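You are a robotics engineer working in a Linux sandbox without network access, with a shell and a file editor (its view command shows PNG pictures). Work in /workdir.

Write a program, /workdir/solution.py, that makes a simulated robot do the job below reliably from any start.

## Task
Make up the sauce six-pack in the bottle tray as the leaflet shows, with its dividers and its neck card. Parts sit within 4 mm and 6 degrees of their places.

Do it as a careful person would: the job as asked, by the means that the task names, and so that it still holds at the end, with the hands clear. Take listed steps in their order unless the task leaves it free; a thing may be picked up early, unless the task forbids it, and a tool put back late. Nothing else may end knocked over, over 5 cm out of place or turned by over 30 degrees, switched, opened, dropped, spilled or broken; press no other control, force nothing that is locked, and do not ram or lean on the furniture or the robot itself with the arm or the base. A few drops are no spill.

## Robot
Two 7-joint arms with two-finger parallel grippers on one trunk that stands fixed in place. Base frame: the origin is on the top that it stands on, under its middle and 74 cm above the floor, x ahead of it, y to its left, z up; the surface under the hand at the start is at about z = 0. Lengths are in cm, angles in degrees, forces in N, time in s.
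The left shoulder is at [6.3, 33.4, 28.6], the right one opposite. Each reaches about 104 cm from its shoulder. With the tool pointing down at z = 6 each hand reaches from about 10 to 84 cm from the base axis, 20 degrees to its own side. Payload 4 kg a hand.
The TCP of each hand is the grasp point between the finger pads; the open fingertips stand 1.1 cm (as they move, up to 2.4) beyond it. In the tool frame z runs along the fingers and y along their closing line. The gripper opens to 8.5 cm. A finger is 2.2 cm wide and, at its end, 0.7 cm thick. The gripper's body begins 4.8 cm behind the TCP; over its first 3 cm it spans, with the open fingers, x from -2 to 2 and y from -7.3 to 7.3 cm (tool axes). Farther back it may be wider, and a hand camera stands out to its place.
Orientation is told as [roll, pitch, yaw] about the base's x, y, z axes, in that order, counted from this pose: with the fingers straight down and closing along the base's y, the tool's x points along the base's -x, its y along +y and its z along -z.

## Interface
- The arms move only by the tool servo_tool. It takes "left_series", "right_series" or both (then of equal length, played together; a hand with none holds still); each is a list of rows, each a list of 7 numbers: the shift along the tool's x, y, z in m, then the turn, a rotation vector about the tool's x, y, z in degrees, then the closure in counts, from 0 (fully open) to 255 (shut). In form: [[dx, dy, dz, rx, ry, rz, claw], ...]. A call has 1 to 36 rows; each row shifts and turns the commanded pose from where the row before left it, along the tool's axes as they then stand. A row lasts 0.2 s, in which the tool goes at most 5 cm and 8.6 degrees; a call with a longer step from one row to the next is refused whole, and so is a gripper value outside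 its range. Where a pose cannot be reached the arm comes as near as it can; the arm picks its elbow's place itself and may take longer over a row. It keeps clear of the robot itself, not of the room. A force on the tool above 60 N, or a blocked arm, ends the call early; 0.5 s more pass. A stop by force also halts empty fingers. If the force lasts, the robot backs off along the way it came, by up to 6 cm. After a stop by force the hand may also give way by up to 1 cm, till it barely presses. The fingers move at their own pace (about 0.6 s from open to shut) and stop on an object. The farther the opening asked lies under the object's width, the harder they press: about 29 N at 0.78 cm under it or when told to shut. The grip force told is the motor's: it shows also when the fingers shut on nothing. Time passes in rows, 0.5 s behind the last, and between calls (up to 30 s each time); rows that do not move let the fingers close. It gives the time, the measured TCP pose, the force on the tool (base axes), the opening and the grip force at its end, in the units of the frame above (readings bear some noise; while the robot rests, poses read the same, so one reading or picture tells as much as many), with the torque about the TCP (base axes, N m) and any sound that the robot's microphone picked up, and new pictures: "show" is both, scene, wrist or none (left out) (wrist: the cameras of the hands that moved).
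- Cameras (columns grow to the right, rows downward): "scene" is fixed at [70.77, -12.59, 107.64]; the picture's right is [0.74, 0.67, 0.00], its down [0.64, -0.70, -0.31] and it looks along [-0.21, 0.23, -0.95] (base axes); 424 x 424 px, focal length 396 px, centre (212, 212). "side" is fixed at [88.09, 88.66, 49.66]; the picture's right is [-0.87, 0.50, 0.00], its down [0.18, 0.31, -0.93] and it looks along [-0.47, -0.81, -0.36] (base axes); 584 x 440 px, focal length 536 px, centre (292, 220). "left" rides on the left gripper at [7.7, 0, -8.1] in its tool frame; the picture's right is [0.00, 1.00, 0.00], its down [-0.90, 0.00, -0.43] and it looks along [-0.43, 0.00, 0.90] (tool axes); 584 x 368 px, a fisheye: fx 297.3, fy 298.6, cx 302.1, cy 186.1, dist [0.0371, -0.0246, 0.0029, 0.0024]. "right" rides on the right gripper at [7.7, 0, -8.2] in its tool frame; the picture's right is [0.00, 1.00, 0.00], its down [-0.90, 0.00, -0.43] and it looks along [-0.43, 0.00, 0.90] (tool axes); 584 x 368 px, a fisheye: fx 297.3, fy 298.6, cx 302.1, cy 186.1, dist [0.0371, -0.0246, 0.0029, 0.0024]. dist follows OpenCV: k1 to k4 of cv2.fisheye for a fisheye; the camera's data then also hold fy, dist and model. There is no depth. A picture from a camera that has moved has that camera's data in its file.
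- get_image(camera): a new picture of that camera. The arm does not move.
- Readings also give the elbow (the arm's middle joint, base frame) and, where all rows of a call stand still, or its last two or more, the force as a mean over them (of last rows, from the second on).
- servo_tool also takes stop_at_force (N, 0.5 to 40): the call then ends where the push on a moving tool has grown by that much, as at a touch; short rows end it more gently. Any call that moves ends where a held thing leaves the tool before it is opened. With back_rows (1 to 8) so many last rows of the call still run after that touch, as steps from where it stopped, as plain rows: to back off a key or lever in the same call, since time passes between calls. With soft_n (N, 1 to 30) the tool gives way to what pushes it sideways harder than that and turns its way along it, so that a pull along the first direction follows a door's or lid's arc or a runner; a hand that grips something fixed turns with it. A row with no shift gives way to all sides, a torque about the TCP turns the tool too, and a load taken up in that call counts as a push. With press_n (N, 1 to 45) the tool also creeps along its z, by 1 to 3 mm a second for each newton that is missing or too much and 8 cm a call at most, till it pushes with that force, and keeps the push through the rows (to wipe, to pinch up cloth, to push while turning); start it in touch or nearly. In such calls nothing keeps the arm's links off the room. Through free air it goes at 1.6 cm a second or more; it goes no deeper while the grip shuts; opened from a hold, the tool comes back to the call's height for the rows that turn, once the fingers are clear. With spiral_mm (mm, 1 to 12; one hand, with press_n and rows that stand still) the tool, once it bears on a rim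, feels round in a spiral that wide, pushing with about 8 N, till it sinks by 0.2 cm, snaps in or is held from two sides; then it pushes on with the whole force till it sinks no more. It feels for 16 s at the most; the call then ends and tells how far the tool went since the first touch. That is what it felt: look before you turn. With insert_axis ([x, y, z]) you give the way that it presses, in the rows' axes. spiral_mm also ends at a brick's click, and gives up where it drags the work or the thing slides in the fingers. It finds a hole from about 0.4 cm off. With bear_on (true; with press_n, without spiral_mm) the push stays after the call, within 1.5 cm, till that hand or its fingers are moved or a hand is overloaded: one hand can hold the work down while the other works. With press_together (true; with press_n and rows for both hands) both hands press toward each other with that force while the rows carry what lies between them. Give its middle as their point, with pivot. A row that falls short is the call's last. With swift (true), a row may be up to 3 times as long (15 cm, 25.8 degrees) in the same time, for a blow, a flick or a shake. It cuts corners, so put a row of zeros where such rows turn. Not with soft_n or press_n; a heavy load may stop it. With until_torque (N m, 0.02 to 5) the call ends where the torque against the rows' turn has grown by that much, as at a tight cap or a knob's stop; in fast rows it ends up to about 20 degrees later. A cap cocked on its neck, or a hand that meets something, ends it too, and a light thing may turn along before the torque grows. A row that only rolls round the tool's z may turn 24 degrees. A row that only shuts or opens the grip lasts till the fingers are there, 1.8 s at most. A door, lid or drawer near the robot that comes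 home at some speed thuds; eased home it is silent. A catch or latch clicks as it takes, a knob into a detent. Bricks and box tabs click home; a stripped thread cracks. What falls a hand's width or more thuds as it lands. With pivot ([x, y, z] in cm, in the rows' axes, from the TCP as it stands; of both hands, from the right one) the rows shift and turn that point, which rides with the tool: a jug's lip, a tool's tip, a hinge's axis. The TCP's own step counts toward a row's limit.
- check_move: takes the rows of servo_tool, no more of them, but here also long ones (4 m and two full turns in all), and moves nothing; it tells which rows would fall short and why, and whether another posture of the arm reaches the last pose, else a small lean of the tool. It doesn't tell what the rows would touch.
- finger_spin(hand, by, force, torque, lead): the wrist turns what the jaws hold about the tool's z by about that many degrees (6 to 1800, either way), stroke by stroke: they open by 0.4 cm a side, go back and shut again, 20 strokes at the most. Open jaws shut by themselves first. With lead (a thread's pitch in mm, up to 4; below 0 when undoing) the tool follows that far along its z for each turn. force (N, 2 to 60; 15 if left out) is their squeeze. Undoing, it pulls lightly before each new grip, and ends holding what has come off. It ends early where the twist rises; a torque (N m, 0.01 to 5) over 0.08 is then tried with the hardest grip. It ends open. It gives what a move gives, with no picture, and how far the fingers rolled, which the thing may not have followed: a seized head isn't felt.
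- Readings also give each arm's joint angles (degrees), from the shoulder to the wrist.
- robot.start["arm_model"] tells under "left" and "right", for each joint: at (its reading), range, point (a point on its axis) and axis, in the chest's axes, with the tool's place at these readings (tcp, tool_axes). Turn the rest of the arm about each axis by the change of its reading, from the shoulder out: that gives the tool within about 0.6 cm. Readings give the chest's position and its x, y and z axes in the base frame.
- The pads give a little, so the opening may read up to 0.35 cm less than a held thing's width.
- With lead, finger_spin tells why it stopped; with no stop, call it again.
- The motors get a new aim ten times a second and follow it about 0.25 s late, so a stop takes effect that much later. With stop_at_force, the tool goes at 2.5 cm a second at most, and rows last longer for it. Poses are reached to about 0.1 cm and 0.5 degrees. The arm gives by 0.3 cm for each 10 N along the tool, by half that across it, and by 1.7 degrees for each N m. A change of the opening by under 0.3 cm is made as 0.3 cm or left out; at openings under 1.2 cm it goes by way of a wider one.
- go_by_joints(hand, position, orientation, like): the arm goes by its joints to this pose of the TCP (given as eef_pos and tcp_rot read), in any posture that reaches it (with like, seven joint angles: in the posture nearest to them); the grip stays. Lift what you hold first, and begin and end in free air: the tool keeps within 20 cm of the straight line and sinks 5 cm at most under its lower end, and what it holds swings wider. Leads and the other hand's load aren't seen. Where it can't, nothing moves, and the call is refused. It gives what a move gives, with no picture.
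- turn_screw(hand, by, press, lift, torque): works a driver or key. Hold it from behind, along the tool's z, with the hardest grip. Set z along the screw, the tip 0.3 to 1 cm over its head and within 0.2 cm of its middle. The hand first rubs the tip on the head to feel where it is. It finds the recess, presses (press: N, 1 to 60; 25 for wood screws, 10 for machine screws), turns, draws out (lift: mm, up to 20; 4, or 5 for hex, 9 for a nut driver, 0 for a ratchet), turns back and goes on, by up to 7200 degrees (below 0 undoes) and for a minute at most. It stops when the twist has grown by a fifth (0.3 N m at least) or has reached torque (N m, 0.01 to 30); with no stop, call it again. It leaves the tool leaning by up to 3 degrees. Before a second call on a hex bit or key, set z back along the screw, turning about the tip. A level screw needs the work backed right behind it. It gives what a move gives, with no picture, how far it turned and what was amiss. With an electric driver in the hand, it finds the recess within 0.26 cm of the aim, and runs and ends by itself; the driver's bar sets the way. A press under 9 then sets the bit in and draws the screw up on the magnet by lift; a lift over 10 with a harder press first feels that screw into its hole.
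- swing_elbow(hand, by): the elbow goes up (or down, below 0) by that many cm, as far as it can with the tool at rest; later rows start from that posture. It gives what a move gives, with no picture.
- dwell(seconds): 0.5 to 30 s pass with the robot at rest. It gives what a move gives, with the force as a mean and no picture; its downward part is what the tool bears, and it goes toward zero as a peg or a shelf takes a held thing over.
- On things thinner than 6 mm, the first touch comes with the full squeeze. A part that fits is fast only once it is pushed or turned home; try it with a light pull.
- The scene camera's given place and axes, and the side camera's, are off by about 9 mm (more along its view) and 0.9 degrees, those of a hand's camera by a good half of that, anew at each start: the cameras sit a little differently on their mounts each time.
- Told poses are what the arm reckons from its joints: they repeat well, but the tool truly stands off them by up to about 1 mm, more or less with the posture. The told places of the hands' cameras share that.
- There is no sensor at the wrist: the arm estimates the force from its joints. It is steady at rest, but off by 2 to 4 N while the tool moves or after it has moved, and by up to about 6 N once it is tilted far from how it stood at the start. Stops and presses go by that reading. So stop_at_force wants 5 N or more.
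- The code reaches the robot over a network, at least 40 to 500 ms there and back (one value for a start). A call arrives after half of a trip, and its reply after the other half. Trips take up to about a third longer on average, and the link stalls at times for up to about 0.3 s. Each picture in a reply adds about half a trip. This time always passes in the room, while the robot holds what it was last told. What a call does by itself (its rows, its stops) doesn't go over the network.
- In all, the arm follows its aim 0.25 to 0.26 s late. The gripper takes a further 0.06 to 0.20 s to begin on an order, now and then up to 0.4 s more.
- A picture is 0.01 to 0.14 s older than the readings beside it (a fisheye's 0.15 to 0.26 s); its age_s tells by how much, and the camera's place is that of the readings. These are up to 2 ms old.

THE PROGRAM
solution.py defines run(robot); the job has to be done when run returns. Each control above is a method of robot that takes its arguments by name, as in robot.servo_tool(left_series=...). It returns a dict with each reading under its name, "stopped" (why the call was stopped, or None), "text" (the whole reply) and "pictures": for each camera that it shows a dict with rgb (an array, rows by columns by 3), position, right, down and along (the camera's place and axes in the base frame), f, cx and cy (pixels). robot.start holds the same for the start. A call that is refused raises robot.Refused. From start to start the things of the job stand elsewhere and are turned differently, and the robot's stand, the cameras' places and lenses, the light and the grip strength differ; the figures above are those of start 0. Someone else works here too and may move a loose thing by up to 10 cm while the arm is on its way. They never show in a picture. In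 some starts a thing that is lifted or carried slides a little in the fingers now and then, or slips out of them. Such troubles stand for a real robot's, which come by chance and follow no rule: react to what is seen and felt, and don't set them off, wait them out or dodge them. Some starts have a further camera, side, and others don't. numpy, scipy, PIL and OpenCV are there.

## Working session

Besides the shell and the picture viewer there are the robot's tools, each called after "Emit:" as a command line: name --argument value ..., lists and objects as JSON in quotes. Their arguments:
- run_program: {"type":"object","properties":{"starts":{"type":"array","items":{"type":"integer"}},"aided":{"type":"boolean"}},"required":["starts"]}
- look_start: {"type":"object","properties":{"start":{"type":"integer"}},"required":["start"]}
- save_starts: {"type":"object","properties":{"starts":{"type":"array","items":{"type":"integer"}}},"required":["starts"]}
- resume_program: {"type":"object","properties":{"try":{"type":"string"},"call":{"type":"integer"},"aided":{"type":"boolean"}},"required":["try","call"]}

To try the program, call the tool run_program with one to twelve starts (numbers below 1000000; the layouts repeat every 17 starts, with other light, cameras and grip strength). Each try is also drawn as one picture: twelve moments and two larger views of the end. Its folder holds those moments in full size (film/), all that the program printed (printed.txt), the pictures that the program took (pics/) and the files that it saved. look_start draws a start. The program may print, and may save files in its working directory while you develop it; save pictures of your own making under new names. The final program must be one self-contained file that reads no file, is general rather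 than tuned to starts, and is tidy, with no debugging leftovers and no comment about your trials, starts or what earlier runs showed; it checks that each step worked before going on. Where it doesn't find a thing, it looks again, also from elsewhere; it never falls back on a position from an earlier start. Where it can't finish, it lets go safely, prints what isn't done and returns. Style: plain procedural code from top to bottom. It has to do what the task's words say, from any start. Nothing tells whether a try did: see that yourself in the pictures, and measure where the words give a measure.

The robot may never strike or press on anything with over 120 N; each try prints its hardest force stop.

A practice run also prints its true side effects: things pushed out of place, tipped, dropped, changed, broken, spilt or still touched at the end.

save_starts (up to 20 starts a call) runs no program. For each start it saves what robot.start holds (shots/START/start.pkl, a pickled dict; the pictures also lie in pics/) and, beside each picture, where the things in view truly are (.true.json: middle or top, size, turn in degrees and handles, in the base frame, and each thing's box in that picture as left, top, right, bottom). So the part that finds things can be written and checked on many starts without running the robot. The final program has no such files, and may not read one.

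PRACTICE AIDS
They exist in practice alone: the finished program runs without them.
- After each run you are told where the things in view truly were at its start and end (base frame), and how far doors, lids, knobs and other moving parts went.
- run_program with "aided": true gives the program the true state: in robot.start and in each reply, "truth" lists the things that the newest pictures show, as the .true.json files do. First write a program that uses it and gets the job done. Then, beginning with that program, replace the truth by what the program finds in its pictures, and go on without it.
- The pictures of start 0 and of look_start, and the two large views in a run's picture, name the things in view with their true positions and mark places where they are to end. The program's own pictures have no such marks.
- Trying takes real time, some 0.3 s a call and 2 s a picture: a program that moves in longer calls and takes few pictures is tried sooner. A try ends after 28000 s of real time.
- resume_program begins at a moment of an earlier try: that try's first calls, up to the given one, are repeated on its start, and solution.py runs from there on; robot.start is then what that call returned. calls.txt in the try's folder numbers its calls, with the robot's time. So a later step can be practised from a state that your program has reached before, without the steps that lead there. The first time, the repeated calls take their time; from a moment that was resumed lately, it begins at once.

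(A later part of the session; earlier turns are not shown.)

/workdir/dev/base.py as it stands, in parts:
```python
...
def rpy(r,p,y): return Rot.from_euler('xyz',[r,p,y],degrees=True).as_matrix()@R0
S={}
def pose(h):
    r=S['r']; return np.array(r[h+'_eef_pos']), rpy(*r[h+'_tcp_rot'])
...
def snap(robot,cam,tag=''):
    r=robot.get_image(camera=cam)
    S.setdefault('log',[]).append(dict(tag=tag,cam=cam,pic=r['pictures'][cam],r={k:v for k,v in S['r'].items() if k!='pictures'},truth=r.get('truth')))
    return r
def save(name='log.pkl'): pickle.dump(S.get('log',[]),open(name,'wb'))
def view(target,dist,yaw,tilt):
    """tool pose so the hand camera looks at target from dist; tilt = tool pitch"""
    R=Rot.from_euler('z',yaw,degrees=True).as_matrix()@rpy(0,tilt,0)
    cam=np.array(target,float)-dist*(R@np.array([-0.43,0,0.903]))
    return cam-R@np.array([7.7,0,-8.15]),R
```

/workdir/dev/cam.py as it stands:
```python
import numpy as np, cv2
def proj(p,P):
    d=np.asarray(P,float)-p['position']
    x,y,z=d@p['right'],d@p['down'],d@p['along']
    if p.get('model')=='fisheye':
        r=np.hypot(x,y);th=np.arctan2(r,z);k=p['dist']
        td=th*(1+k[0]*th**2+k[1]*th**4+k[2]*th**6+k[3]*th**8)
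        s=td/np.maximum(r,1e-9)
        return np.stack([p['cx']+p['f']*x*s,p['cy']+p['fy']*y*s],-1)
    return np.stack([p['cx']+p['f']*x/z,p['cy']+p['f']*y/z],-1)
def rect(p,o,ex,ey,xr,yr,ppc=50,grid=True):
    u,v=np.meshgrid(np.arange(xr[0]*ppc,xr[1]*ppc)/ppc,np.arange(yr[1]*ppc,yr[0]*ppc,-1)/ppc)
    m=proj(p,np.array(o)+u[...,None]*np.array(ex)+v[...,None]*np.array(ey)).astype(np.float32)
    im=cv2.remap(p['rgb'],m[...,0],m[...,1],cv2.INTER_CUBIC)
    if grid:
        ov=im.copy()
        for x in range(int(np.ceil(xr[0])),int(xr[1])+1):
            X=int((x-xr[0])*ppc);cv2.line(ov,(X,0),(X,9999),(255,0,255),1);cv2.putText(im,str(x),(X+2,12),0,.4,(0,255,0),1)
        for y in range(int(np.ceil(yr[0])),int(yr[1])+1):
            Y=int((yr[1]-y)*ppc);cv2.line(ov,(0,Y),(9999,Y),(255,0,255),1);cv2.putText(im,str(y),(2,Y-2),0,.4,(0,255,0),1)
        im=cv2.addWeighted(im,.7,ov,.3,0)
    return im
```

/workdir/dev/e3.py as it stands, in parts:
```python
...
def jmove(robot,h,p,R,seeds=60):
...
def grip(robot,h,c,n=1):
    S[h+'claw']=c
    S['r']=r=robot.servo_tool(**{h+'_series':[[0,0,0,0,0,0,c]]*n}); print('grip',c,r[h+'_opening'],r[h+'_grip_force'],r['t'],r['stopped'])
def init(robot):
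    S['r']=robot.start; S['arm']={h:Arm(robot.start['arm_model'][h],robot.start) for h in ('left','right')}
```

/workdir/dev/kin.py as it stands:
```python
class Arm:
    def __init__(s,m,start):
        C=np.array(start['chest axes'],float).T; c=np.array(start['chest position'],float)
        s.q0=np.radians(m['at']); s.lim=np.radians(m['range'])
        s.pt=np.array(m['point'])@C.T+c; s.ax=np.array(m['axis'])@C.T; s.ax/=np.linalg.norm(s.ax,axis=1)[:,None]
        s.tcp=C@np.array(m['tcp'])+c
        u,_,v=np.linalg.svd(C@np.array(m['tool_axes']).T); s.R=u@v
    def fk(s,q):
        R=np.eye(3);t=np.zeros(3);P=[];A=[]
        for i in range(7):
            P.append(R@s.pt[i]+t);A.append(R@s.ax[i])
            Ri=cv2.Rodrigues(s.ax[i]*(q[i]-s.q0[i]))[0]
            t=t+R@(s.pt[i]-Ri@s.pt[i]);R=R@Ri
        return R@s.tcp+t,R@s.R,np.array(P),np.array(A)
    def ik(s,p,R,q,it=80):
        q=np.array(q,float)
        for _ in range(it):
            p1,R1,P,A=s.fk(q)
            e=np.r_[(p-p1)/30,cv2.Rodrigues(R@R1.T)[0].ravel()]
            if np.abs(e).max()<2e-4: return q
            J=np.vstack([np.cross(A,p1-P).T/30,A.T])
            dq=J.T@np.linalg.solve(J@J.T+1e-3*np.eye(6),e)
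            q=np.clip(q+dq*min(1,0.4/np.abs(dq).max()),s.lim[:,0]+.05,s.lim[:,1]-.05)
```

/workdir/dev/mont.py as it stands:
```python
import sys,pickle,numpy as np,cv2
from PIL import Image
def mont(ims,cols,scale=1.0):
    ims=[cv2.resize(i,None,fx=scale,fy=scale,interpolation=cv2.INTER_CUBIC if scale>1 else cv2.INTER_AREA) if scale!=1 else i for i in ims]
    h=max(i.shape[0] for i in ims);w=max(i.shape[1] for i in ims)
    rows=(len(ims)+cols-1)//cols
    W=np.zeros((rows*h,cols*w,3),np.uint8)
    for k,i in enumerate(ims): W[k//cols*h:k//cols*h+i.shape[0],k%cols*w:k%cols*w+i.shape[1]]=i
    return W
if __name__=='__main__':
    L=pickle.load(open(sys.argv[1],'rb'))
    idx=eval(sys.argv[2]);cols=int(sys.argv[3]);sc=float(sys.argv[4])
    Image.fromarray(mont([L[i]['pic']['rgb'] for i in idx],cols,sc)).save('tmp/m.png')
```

View /workdir/tmp/m.png

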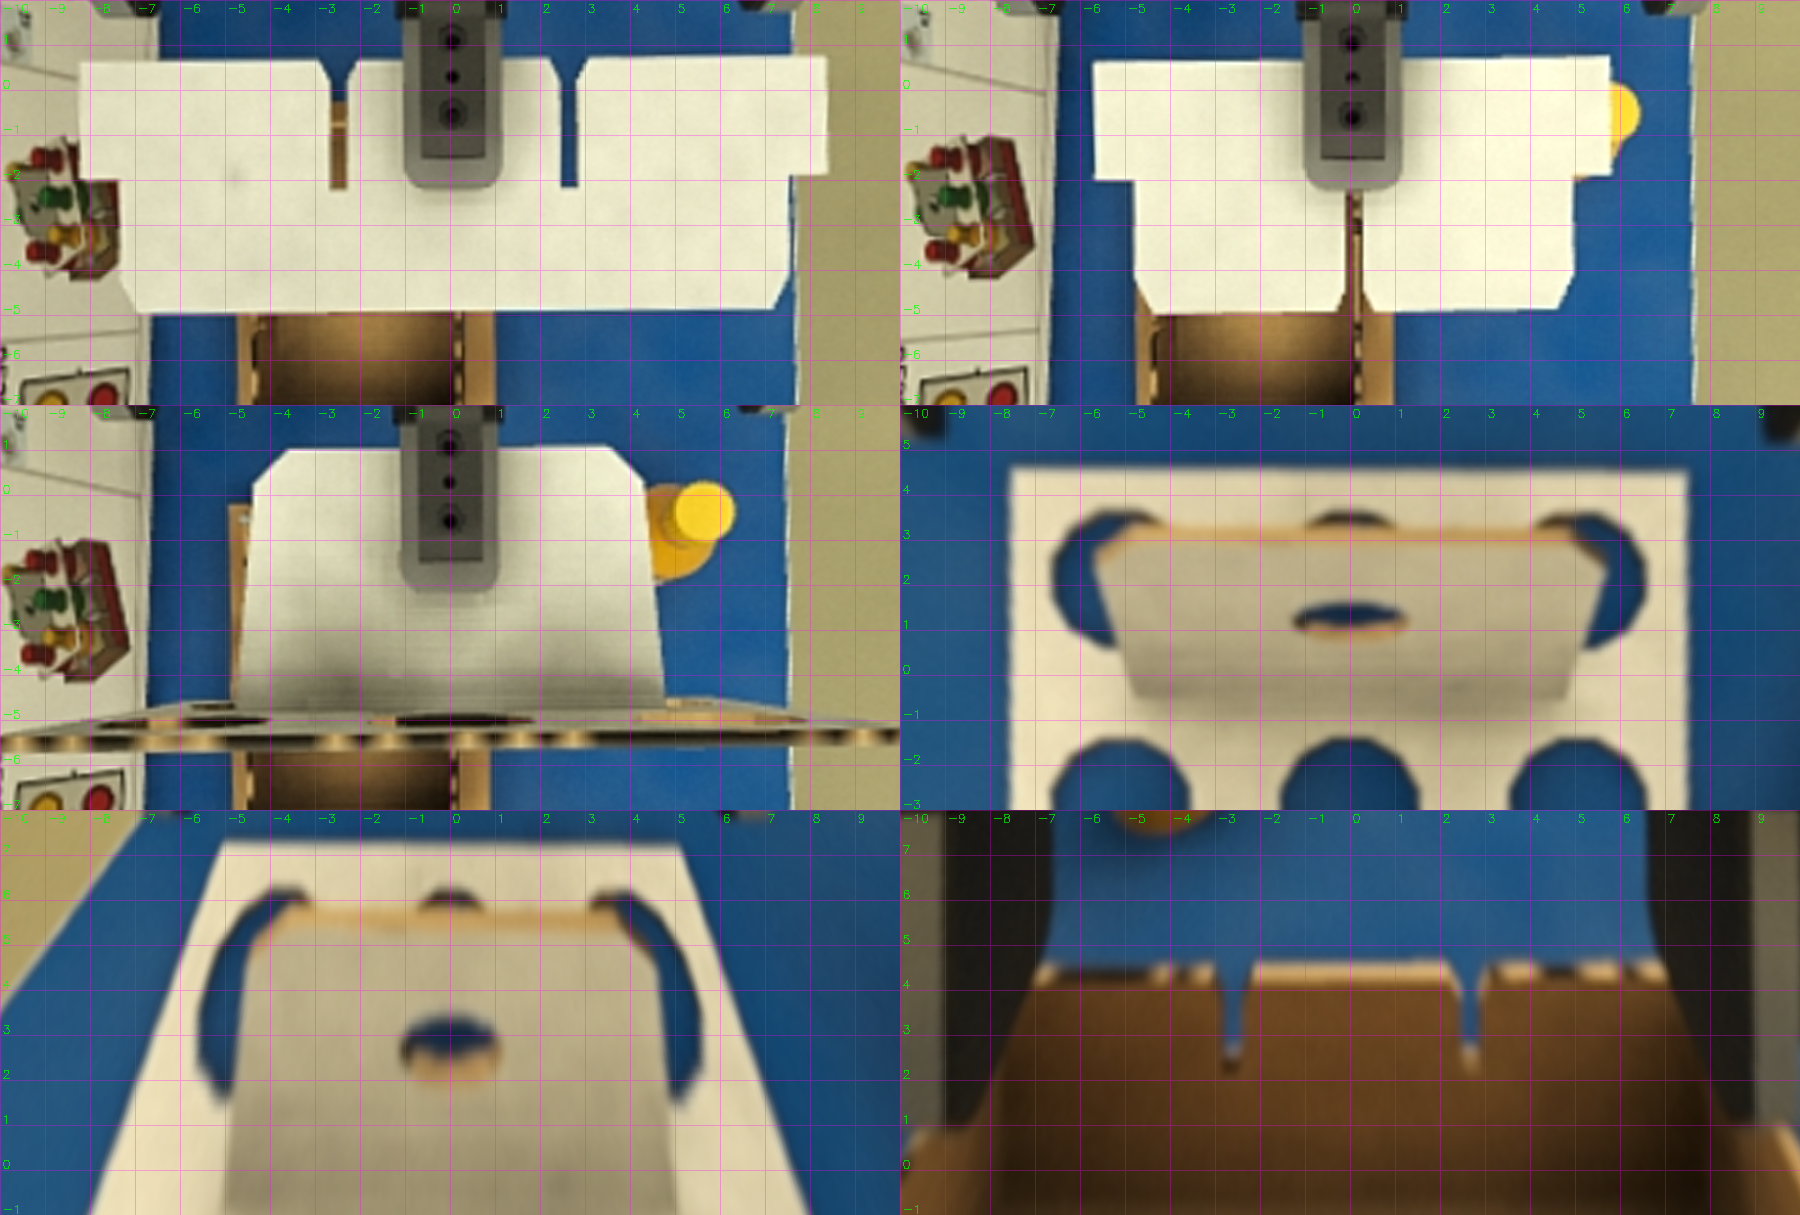

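```bash
cd /workdir
cat > dev/e5.py <<'E'
def run(robot):
    init(robot)
    h='right'
    def show(tag):
        r=S['r'];print(tag,r['t'],r[h+'_eef_pos'],r[h+'_tcp_rot'],r[h+'_ft_force'],r[h+'_joint angles'])
    def rows(rs,tag):
        S['r']=robot.servo_tool(right_series=[list(r)+[0] for r in rs]);show(tag)
    jmove(robot,h,[40,0,25],rpy(0,0,0));show('j')
    Z=[0]*6
    rows([Z],'zero');rows([Z]*3,'zero')
    for k in range(2):
        rows([[0,0,.04,0,0,0]]*3,'down12');rows([Z],'zero');rows([Z]*3,'zero')
        rows([[0,0,-.04,0,0,0]]*3,'up12');rows([Z],'zero');rows([Z]*3,'zero')
    for k in range(4): rows([[.0005,0,0,0,0,0]],'x-.05')
    for k in range(4): rows([[-.0005,0,0,0,0,0]],'x+.05')
    for k in range(4): rows([[0,.0005,0,0,0,0]],'y+.05')
    for k in range(3): rows([[0,0,0,0,0,.2]],'rz.2')
    for k in range(3): rows([[0,0,0,0,.2,0]],'ry.2')
    for k in range(3): rows([[0,0,0,0,-.2,0]],'ry-.2')
    # look at the right hand
    for yaw,c in ((0,0),(0,160),(0,255),(-90,0),(-90,160),(-90,255)):
        jmove(robot,h,[45,0,25],rpy(0,0,yaw));grip(robot,h,c)
        p,R=view((45,0,35),30,-90,-60)
        if c==0 and yaw==0: jmove(robot,'left',p,R)
        snap(robot,'left','hand')
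    jmove(robot,h,[45,-30,30],rpy(0,0,0))
    jmove(robot,'left',[40,30,30],rpy(0,0,0))
    for yaw,ti,d in ((0,0,20),(90,0,20),(90,-35,18),(0,-35,18),(0,20,20)):
        p,R=view((56,-2.1,8),d,yaw,ti)
        p0,R_=pose(h)
        jmove(robot,h,[p[0],p[1],25],R)
        jmove(robot,h,p,R);snap(robot,h,'bottle')
        jmove(robot,h,[p[0],p[1],25],R)
    save()
E
cat dev/base.py dev/kin.py dev/e3.py dev/e5.py > solution.py
```

```text
(no output)
```

Emit:
run_program --starts '[0]' --aided true

```text
start 0: the program crashed; ended at 122 s after 73 calls; force stops 0; side effects: none; picture: runs/005_start0/film.png
truly, at the start (base frame, cm): long divider middle [31.0, -20.0, 3.5], turned 90.0 degrees; short divider middle [39.0, -20.0, 3.5], turned 90.0 degrees; short divider middle [35.0, -20.0, 3.5], turned 90.0 degrees; red sauce bottle middle [41.4, 20.9, 6.5], turned -20.0 degrees; red sauce bottle middle [58.2, 26.0, 6.5], turned -12.0 degrees; green sauce bottle middle [26.8, 43.4, 6.5], turned -167.0 degrees; green sauce bottle middle [33.3, 29.6, 6.5], turned 26.0 degrees; yellow sauce bottle middle [56.0, -2.1, 6.5], turned 148.0 degrees; yellow sauce bottle middle [48.3, 37.5, 6.5], turned -34.0 degrees; neck card middle [52.5, -20.0, 3.2], turned -161.0 degrees; bottle tray middle [40.0, 5.0, 2.6], turned 90.0 degrees; six-pack leaflet middle [18.2, 1.0, 13.3], turned 92.0 degrees
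truly, at the end (base frame, cm): long divider middle [31.0, -20.0, 3.5], turned 90.0 degrees; short divider middle [39.0, -20.0, 3.5], turned 90.0 degrees; short divider middle [35.0, -20.0, 3.5], turned 90.0 degrees; red sauce bottle middle [41.4, 20.9, 6.5], turned -20.0 degrees; red sauce bottle middle [58.2, 26.0, 6.5], turned -12.0 degrees; green sauce bottle middle [26.8, 43.4, 6.5], turned -167.0 degrees; green sauce bottle middle [33.3, 29.6, 6.5], turned 26.0 degrees; yellow sauce bottle middle [56.0, -2.1, 6.5], turned 148.0 degrees; yellow sauce bottle middle [48.3, 37.5, 6.5], turned -34.0 degrees; neck card middle [52.5, -20.0, 3.2], turned -161.0 degrees; bottle tray middle [40.0, 5.0, 2.6], turned 90.0 degrees; six-pack leaflet middle [18.2, 1.0, 13.3], turned 92.0 degrees
2. -17. 205.] qerr [ 0.4 -0.4  0.6  0.  -0.2 -0.2  0.3]
jmove right [55.1 -2.1 25. ] err [ 0.   -0.01 -0.02] [-0.  -0.1 -0.2] None dt 3.4 dq [ 56.  20.  23. -34.   8.   7. -21.] qerr [-0.2  0.1 -0.4 -0.1  0.3  0.2  0.1]
jmove right [55.1 -2.1 17.9] err [ 0.03  0.01 -0.02] [ 0.  -0.1  0.3] None dt 1.6 dq [  4.  -0.  14.   8.  -8. -13.   3.] qerr [ 0.1 -0.1  0.4  0.  -0.4  0.  -0. ]
jmove right [55.1 -2.1 25. ] err [-0.02  0.01  0.05] [ 0.1 -0.2 -0.2] None dt 1.6 dq [ 4. -5.  7. -8. -7.  9.  5.] qerr [ 0.3 -0.   0.7 -0.1 -0.6  0.1  0.6]
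jmove right [56. -3. 25.] err [-0.04  0.03 -0.01] [-0.  -0.2 -0.1] None dt 14.7 dq [   2.   -1.    7.   -1.   -5.   -0. -266.] qerr [-0.   0.1  0.2 -0.3 -0.2  0.2  0.3]
jmove right [56.  -3.  17.9] err [ 0.02  0.03 -0.04] [-0.1 -0.1  0. ] None dt 1.4 dq [  3.   2.   7.   8.  -4. -11.   2.] qerr [ 0.8 -0.2  1.7 -0.  -1.4  0.   0.9]
jmove right [56. -3. 25.] err [ 0. -0.  0.] [-0.  -0.2  0. ] None dt 1.6 dq [ 2. -3.  3. -8. -4. 11.  3.] qerr [ 1.2 -0.2  2.9 -0.2 -2.1  0.1  1.3]
jmove right [56.  -6.8 25. ] err [ 0.01 -0.06 -0.08] [0.   0.16 0.01] None dt 2.9 dq [-24.  -8.  -0.  25. -40. -22.  39.] qerr [ 0.3 -0.2  0.4  0.1 -0.2 -0.   0.1]
jmove right [56.  -6.8 14.6] err [ 0.02  0.02 -0.03] [ 0.4  -0.08  0.14] None dt 1.6 dq [  3.   7.   5.   8.  -8. -11.  13.] qerr [ 0.2 -0.2  0.3 -0.   0.3 -0.  -0.6]
jmove right [56.  -6.8 25. ] err [-0.01 -0.01  0.05] [0. 0. 0.] None dt 1.8 dq [  2.  -8.   3.  -7.   4.  13. -10.] qerr [-0.1  0.1 -0.1  0.1  0.  -0.   0. ]
jmove right [51.3 -2.1 25. ] err [ 0.    0.   -0.06] [ 0.  -0.2  0.2] None dt 10.4 dq [ 41. -11.   4.  19.  79. -21. 186.] qerr [ 2.4 -0.2  3.2 -0.1 -2.1 -0.6  1.5]
jmove right [51.3 -2.1 14.6] err [ 0.03 -0.05 -0.02] [ 0.  -0.3  0.2] None dt 2.2 dq [  2.  10.   2.   8.  20. -10. -25.] qerr [-0.2  0.  -0.3 -0.3 -0.8  0.2  0.7]
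jmove right [51.3 -2.1 25. ] err [-0.02 -0.02  0.  ] [ 0.  -0.2  0. ] None dt 2.3 dq [ -3. -10.  -4.  -8. -21.  11.  25.] qerr [ 0.9 -0.   1.4 -0.1 -1.1 -0.3  1. ]
Traceback (most recent call last):
  File "solution.py", line 111, in run
    jmove(robot,h,[p[0],p[1],25],R)
    ~~~~~^^^^^^^^^^^^^^^^^^^^^^^^^^
  File "solution.py", line 71, in jmove
    q=best[1];t0=S['r']['t']
      ~~~~^^^
TypeError: 'NoneType' object is not subscriptable
```

```bash
cd /workdir; D=$(ls -d runs/* | tail -1); head -38 $D/printed.txt | cut -c1-140; python3 dev/mont.py $D/log.pkl "[0,1,2,3,4,5,8,9,10]" 3 1
```

```text
jmove right [40  0 25] err [-0.02  0.01 -0.09] [0.  0.  0.1] None dt 1.7 dq [ 12.   4.  -0.   8.   2. -11. -13.] qerr [-0.4 -0.  -0.5 -0.1  
j 1.7 [39.98, 0.01, 24.91] [0.0, 0.0, 0.1] [0.1, 0.0, -1.1] [32.3, 26.5, -18.1, 84.5, 8.4, 70.4, 128.7]
zero 2.5 [39.99, -0.0, 24.96] [0.1, 0.0, 0.1] [0.1, 0.0, -1.1] [32.2, 26.4, -18.1, 84.5, 8.4, 70.4, 128.8]
zero 3.7 [39.99, -0.0, 24.95] [0.0, 0.0, 0.1] [0.1, 0.1, -1.1] [32.2, 26.4, -18.1, 84.5, 8.4, 70.4, 128.8]
down12 4.9 [40.02, 0.05, 12.95] [0.0, 0.1, 0.1] [2.3, 0.2, -2.3] [32.8, 34.7, -17.1, 95.4, 12.3, 51.8, 125.3]
zero 5.7 [40.02, 0.01, 13.0] [0.1, 0.0, 0.1] [2.3, 0.1, -2.6] [32.8, 34.6, -17.2, 95.5, 12.3, 51.7, 125.4]
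zero 6.9 [40.02, 0.01, 13.0] [0.1, 0.0, 0.1] [2.1, 0.2, -2.6] [32.8, 34.6, -17.2, 95.5, 12.3, 51.7, 125.4]
up12 8.3 [40.0, -0.01, 25.02] [0.1, 0.0, 0.1] [0.3, 1.5, -2.2] [32.0, 26.4, -18.3, 84.5, 8.5, 70.4, 128.7]
zero 9.1 [40.0, 0.01, 24.97] [0.0, 0.0, 0.1] [0.3, 1.4, -2.2] [32.1, 26.5, -18.3, 84.4, 8.5, 70.5, 128.7]
zero 10.3 [40.0, 0.01, 24.98] [0.1, 0.0, 0.1] [0.2, 1.5, -2.2] [32.1, 26.5, -18.3, 84.4, 8.5, 70.5, 128.7]
down12 11.5 [39.99, 0.05, 13.02] [0.0, 0.1, 0.1] [0.6, 0.8, -2.2] [32.7, 34.7, -17.4, 95.4, 12.4, 51.8, 125.2]
zero 12.3 [39.97, 0.02, 12.99] [0.1, 0.0, 0.1] [0.5, 1.0, -2.2] [32.7, 34.6, -17.4, 95.6, 12.4, 51.7, 125.2]
zero 13.5 [39.97, 0.02, 13.0] [0.1, 0.0, 0.1] [0.5, 1.0, -2.2] [32.7, 34.6, -17.4, 95.6, 12.4, 51.7, 125.2]
up12 14.9 [40.02, 0.01, 25.04] [0.1, 0.0, 0.1] [-0.5, 0.4, 0.9] [31.6, 26.5, -19.0, 84.4, 8.8, 70.5, 128.4]
zero 15.7 [40.03, 0.02, 24.98] [0.0, 0.0, 0.1] [-0.5, 0.3, 0.8] [31.6, 26.6, -19.0, 84.4, 8.8, 70.5, 128.4]
zero 16.9 [40.03, 0.02, 24.99] [0.1, 0.0, 0.1] [-0.5, 0.4, 0.7] [31.6, 26.6, -19.0, 84.4, 8.8, 70.5, 128.4]
x-.05 17.7 [40.03, 0.02, 24.99] [0.1, 0.0, 0.1] [-0.5, 0.3, 0.7] [31.6, 26.6, -19.0, 84.4, 8.8, 70.5, 128.4]
x-.05 18.5 [39.93, -0.03, 24.99] [0.1, 0.0, 0.1] [0.0, 0.7, 0.9] [31.6, 26.4, -19.0, 84.6, 8.8, 70.4, 128.3]
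x-.05 19.3 [39.88, 0.04, 24.96] [0.0, 0.0, 0.1] [-0.2, 0.8, 0.5] [31.7, 26.5, -19.0, 84.6, 8.8, 70.4, 128.3]
x-.05 20.1 [39.81, -0.04, 24.96] [0.1, 0.0, 0.1] [0.8, 0.5, 0.6] [31.7, 26.3, -19.0, 84.8, 8.8, 70.3, 128.3]
x+.05 20.9 [39.81, -0.05, 24.96] [0.1, 0.0, 0.1] [0.7, 0.5, 0.5] [31.7, 26.3, -19.0, 84.8, 8.8, 70.3, 128.3]
x+.05 21.7 [39.88, 0.04, 24.95] [0.0, 0.0, 0.1] [0.5, 0.5, -0.1] [31.7, 26.5, -19.0, 84.6, 8.8, 70.4, 128.3]
x+.05 22.5 [39.95, -0.06, 24.95] [0.1, 0.0, 0.1] [0.0, 0.4, -0.4] [31.6, 26.5, -19.0, 84.6, 8.8, 70.4, 128.4]
x+.05 23.3 [39.99, 0.02, 24.94] [0.0, 0.1, 0.1] [0.5, 1.2, -0.9] [31.6, 26.6, -19.0, 84.4, 8.8, 70.5, 128.4]
y+.05 24.1 [39.98, 0.01, 24.98] [0.1, 0.0, 0.1] [0.4, 1.1, -0.9] [31.6, 26.5, -19.0, 84.4, 8.8, 70.5, 128.4]
y+.05 24.9 [39.99, 0.13, 24.97] [0.0, 0.0, 0.1] [0.3, 0.8, -1.0] [31.8, 26.7, -19.0, 84.2, 8.9, 70.6, 128.2]
y+.05 25.7 [40.0, 0.13, 24.98] [0.1, 0.0, 0.1] [0.3, 0.7, -1.0] [31.8, 26.7, -19.0, 84.2, 8.9, 70.6, 128.2]
y+.05 26.5 [40.0, 0.13, 24.98] [0.1, 0.0, 0.1] [0.4, 0.8, -1.0] [31.8, 26.7, -19.0, 84.2, 8.9, 70.6, 128.2]
rz.2 27.3 [40.0, 0.13, 24.98] [0.0, 0.0, 0.1] [0.3, 0.7, -1.1] [31.8, 26.7, -19.0, 84.2, 8.9, 70.6, 128.2]
rz.2 28.1 [39.99, 0.13, 24.98] [0.0, 0.0, -0.4] [0.2, 0.9, -0.8] [31.8, 26.7, -18.9, 84.2, 8.8, 70.6, 127.8]
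rz.2 28.9 [39.99, 0.13, 24.98] [0.0, 0.0, -0.4] [0.3, 0.9, -0.9] [31.8, 26.7, -18.9, 84.2, 8.8, 70.6, 127.8]
ry.2 29.8 [39.99, 0.13, 24.98] [0.1, 0.0, -0.4] [0.1, 0.9, -0.9] [31.8, 26.7, -18.9, 84.2, 8.8, 70.6, 127.8]
ry.2 30.6 [39.99, 0.13, 24.98] [0.0, 0.0, -0.4] [0.1, 0.9, -0.8] [31.8, 26.7, -18.9, 84.2, 8.8, 70.6, 127.8]
ry.2 31.4 [40.02, 0.13, 24.97] [0.1, 0.7, -0.4] [0.5, 0.7, -1.8] [31.5, 27.0, -19.0, 83.7, 8.4, 71.2, 128.3]
ry-.2 32.2 [40.01, 0.13, 24.98] [0.1, 0.7, -0.4] [0.5, 0.7, -1.8] [31.5, 27.0, -19.0, 83.7, 8.4, 71.2, 128.3]
ry-.2 33.0 [39.99, 0.13, 24.98] [0.1, 0.0, -0.4] [-0.3, 0.7, -1.6] [31.8, 26.6, -18.9, 84.3, 8.8, 70.5, 127.8]
ry-.2 33.8 [39.99, 0.13, 24.98] [0.1, 0.0, -0.4] [-0.3, 0.7, -1.6] [31.8, 26.7, -18.9, 84.2, 8.8, 70.5, 127.8]
jmove right [45  0 25] err [ 0.    0.01 -0.08] [-0.   0.1  0.1] None dt 1.3 dq [ 0.  4.  6. -8. -2.  3.  6.] qerr [ 1.1 -0.3  2.   0.1 -1.  Traceback (most recent call last):
  File "/workdir/dev/mont.py", line 11, in <module>
    L=pickle.load(open(sys.argv[1],'rb'))
                  ~~~~^^^^^^^^^^^^^^^^^^
FileNotFoundError: [Errno 2] No such file or directory: 'runs/005_start0/log.pkl'
```

```bash
cd /workdir; cat >> dev/cam.py <<'E'
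import json,glob
from PIL import Image
def loadpic(f):
    p=json.load(open(f.replace('.png','.json')))
    p={k:(np.array(v) if isinstance(v,list) else v) for k,v in p.items()}
    p['rgb']=np.array(Image.open(f).convert('RGB'));p['file']=f
    return p
def loadrun(d): return [loadpic(f) for f in sorted(glob.glob(d+'/pics/*.png')) if not f.split('/')[-1].startswith('000_')]
E
cat > tmp/r.py <<'E'
import sys;sys.path.insert(0,'dev')
from mont import *;from cam import *
L=loadrun('runs/005_start0');print([l['file'][-14:] for l in L])
ims=[rect(L[i],(45,0,25),(1,0,0),(0,0,1),(-13,13),(-4,22),22) for i in (0,3,4,5)]
ims.append(rect(L[8],(56,-2.1,0),(-1,0,0),(0,0,1),(-6.5,6.5),(-.5,14),40))
ims.append(L[8]['rgb'])
Image.fromarray(mont(ims,3)).save('tmp/m.png')
E
python3 tmp/r.py
```

```text
['s/047_left.png', 's/050_left.png', 's/053_left.png', 's/057_left.png', 's/060_left.png', 's/064_left.png', '/071_right.png', '/077_right.png', '/082_right.png', '/087_right.png']
```

View /workdir/tmp/m.png

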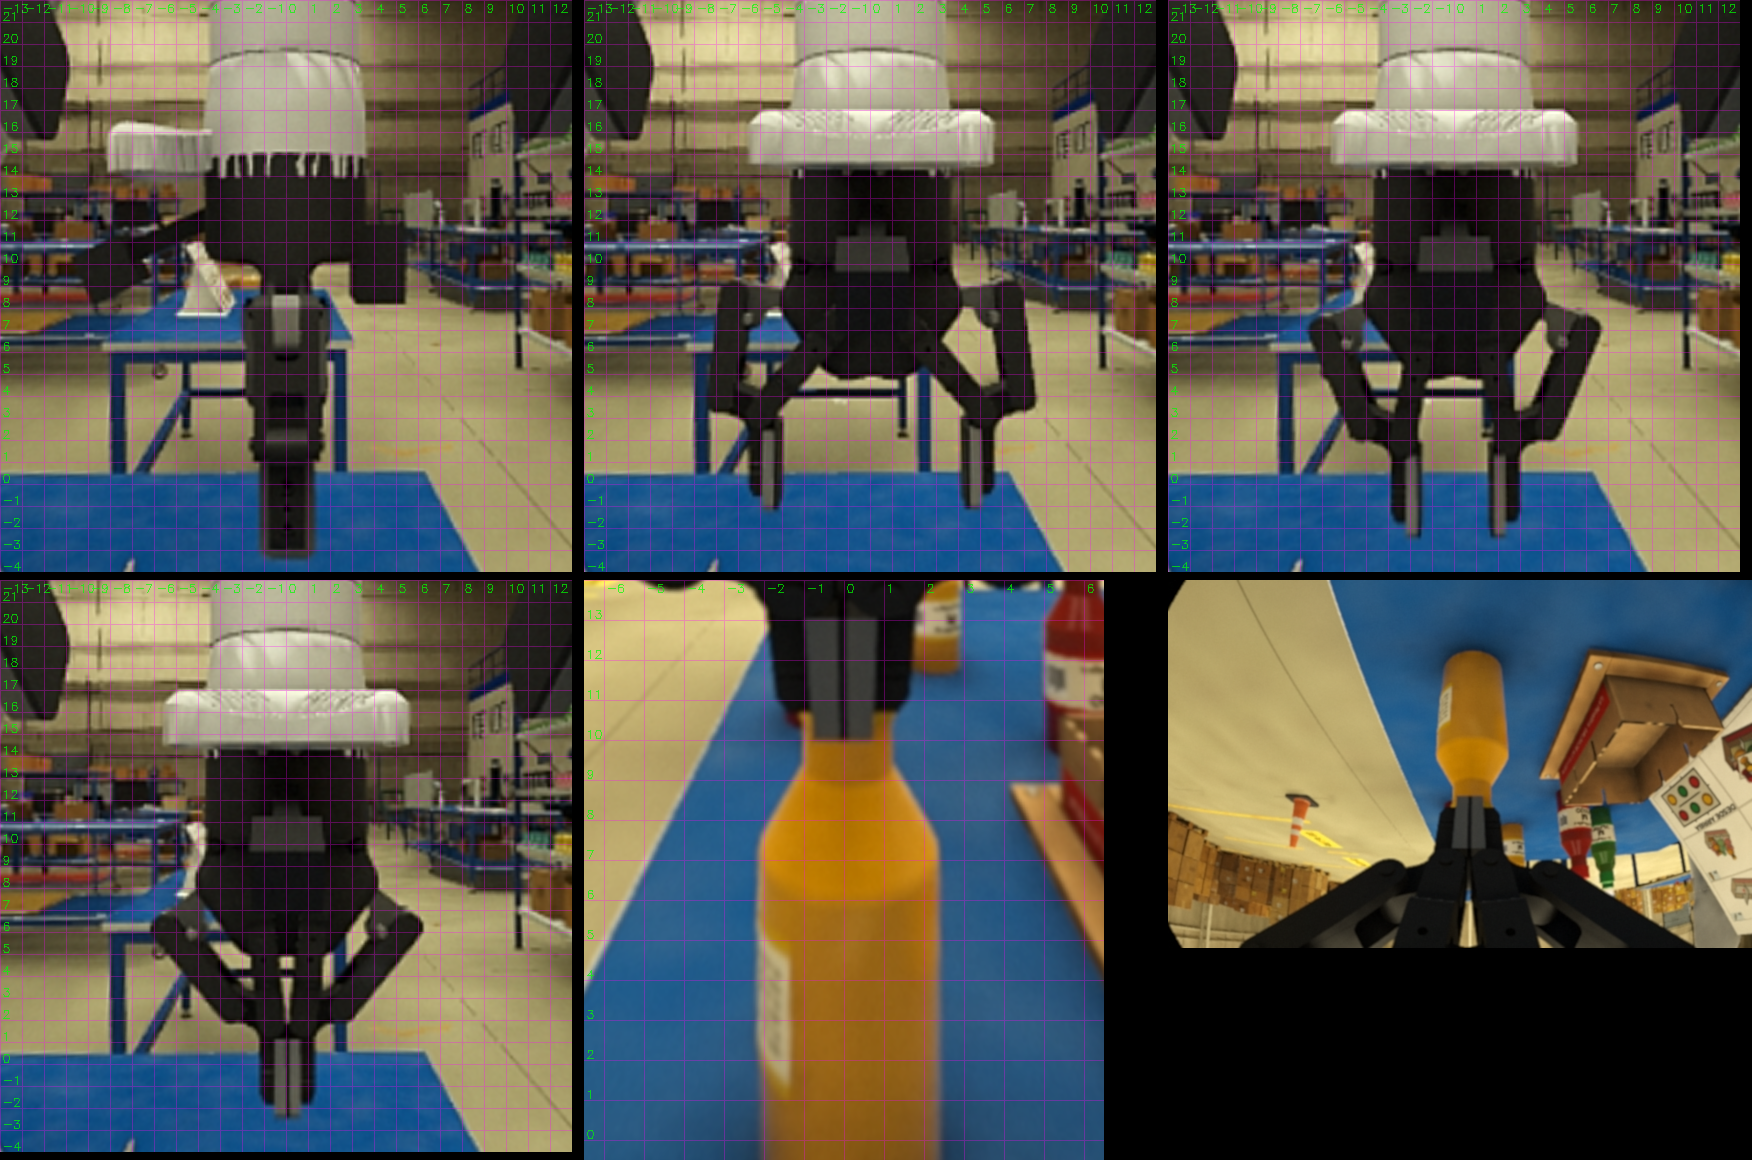

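```bash
cd /workdir
cat > tmp/r.py <<'E'
import sys;sys.path.insert(0,'dev')
from mont import *;from cam import *
def R2(p,o,ex,xr,yr,ppc):
    im=rect(p,o,ex,(0,0,1),xr,yr,ppc,False)
    for x in range(xr[0],xr[1],10):
        X=int((x-xr[0])*ppc);cv2.line(im,(X,0),(X,9999),(255,0,255),1);cv2.putText(im,str(x),(X+2,12),0,.4,(0,255,0),1)
    for y in range(yr[0],yr[1],10):
        Y=int((yr[1]-y)*ppc);cv2.line(im,(0,Y),(9999,Y),(255,0,255),1);cv2.putText(im,str(y),(2,Y-2),0,.4,(0,255,0),1)
    return im
ims=[]
for s,c in [(5,'side'),(10,'side'),(7,'side'),(12,'side'),(15,'scene'),(12,'scene')]:
    p=loadpic(f'shots/{s}/pics/000_{c}.png');print(s,p['position'])
    ims.append(R2(p,(0,0,0),(1,0,0),(-40,20),(0,90),5))
for s,c in [(6,'side'),(13,'side'),(14,'side')]:
    p=loadpic(f'shots/{s}/pics/000_{c}.png');print(s,p['position'])
    ims.append(R2(p,(0,0,0),(0,1,0),(-20,40),(0,90),5))
Image.fromarray(mont(ims,5)).save('tmp/m.png')
E
python3 tmp/r.py
```

```text
5 [ 83.58 -26.6   52.2 ]
10 [-8.85 99.98 39.22]
7 [ 67.18 -49.88  43.5 ]
12 [95.39 69.36 51.36]
15 [-13.61 -25.16  86.21]
12 [ -0.58  52.84 109.49]
6 [-113.83  -42.19   50.25]
13 [129.36   5.04  38.36]
14 [160.48 180.39  91.64]
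```

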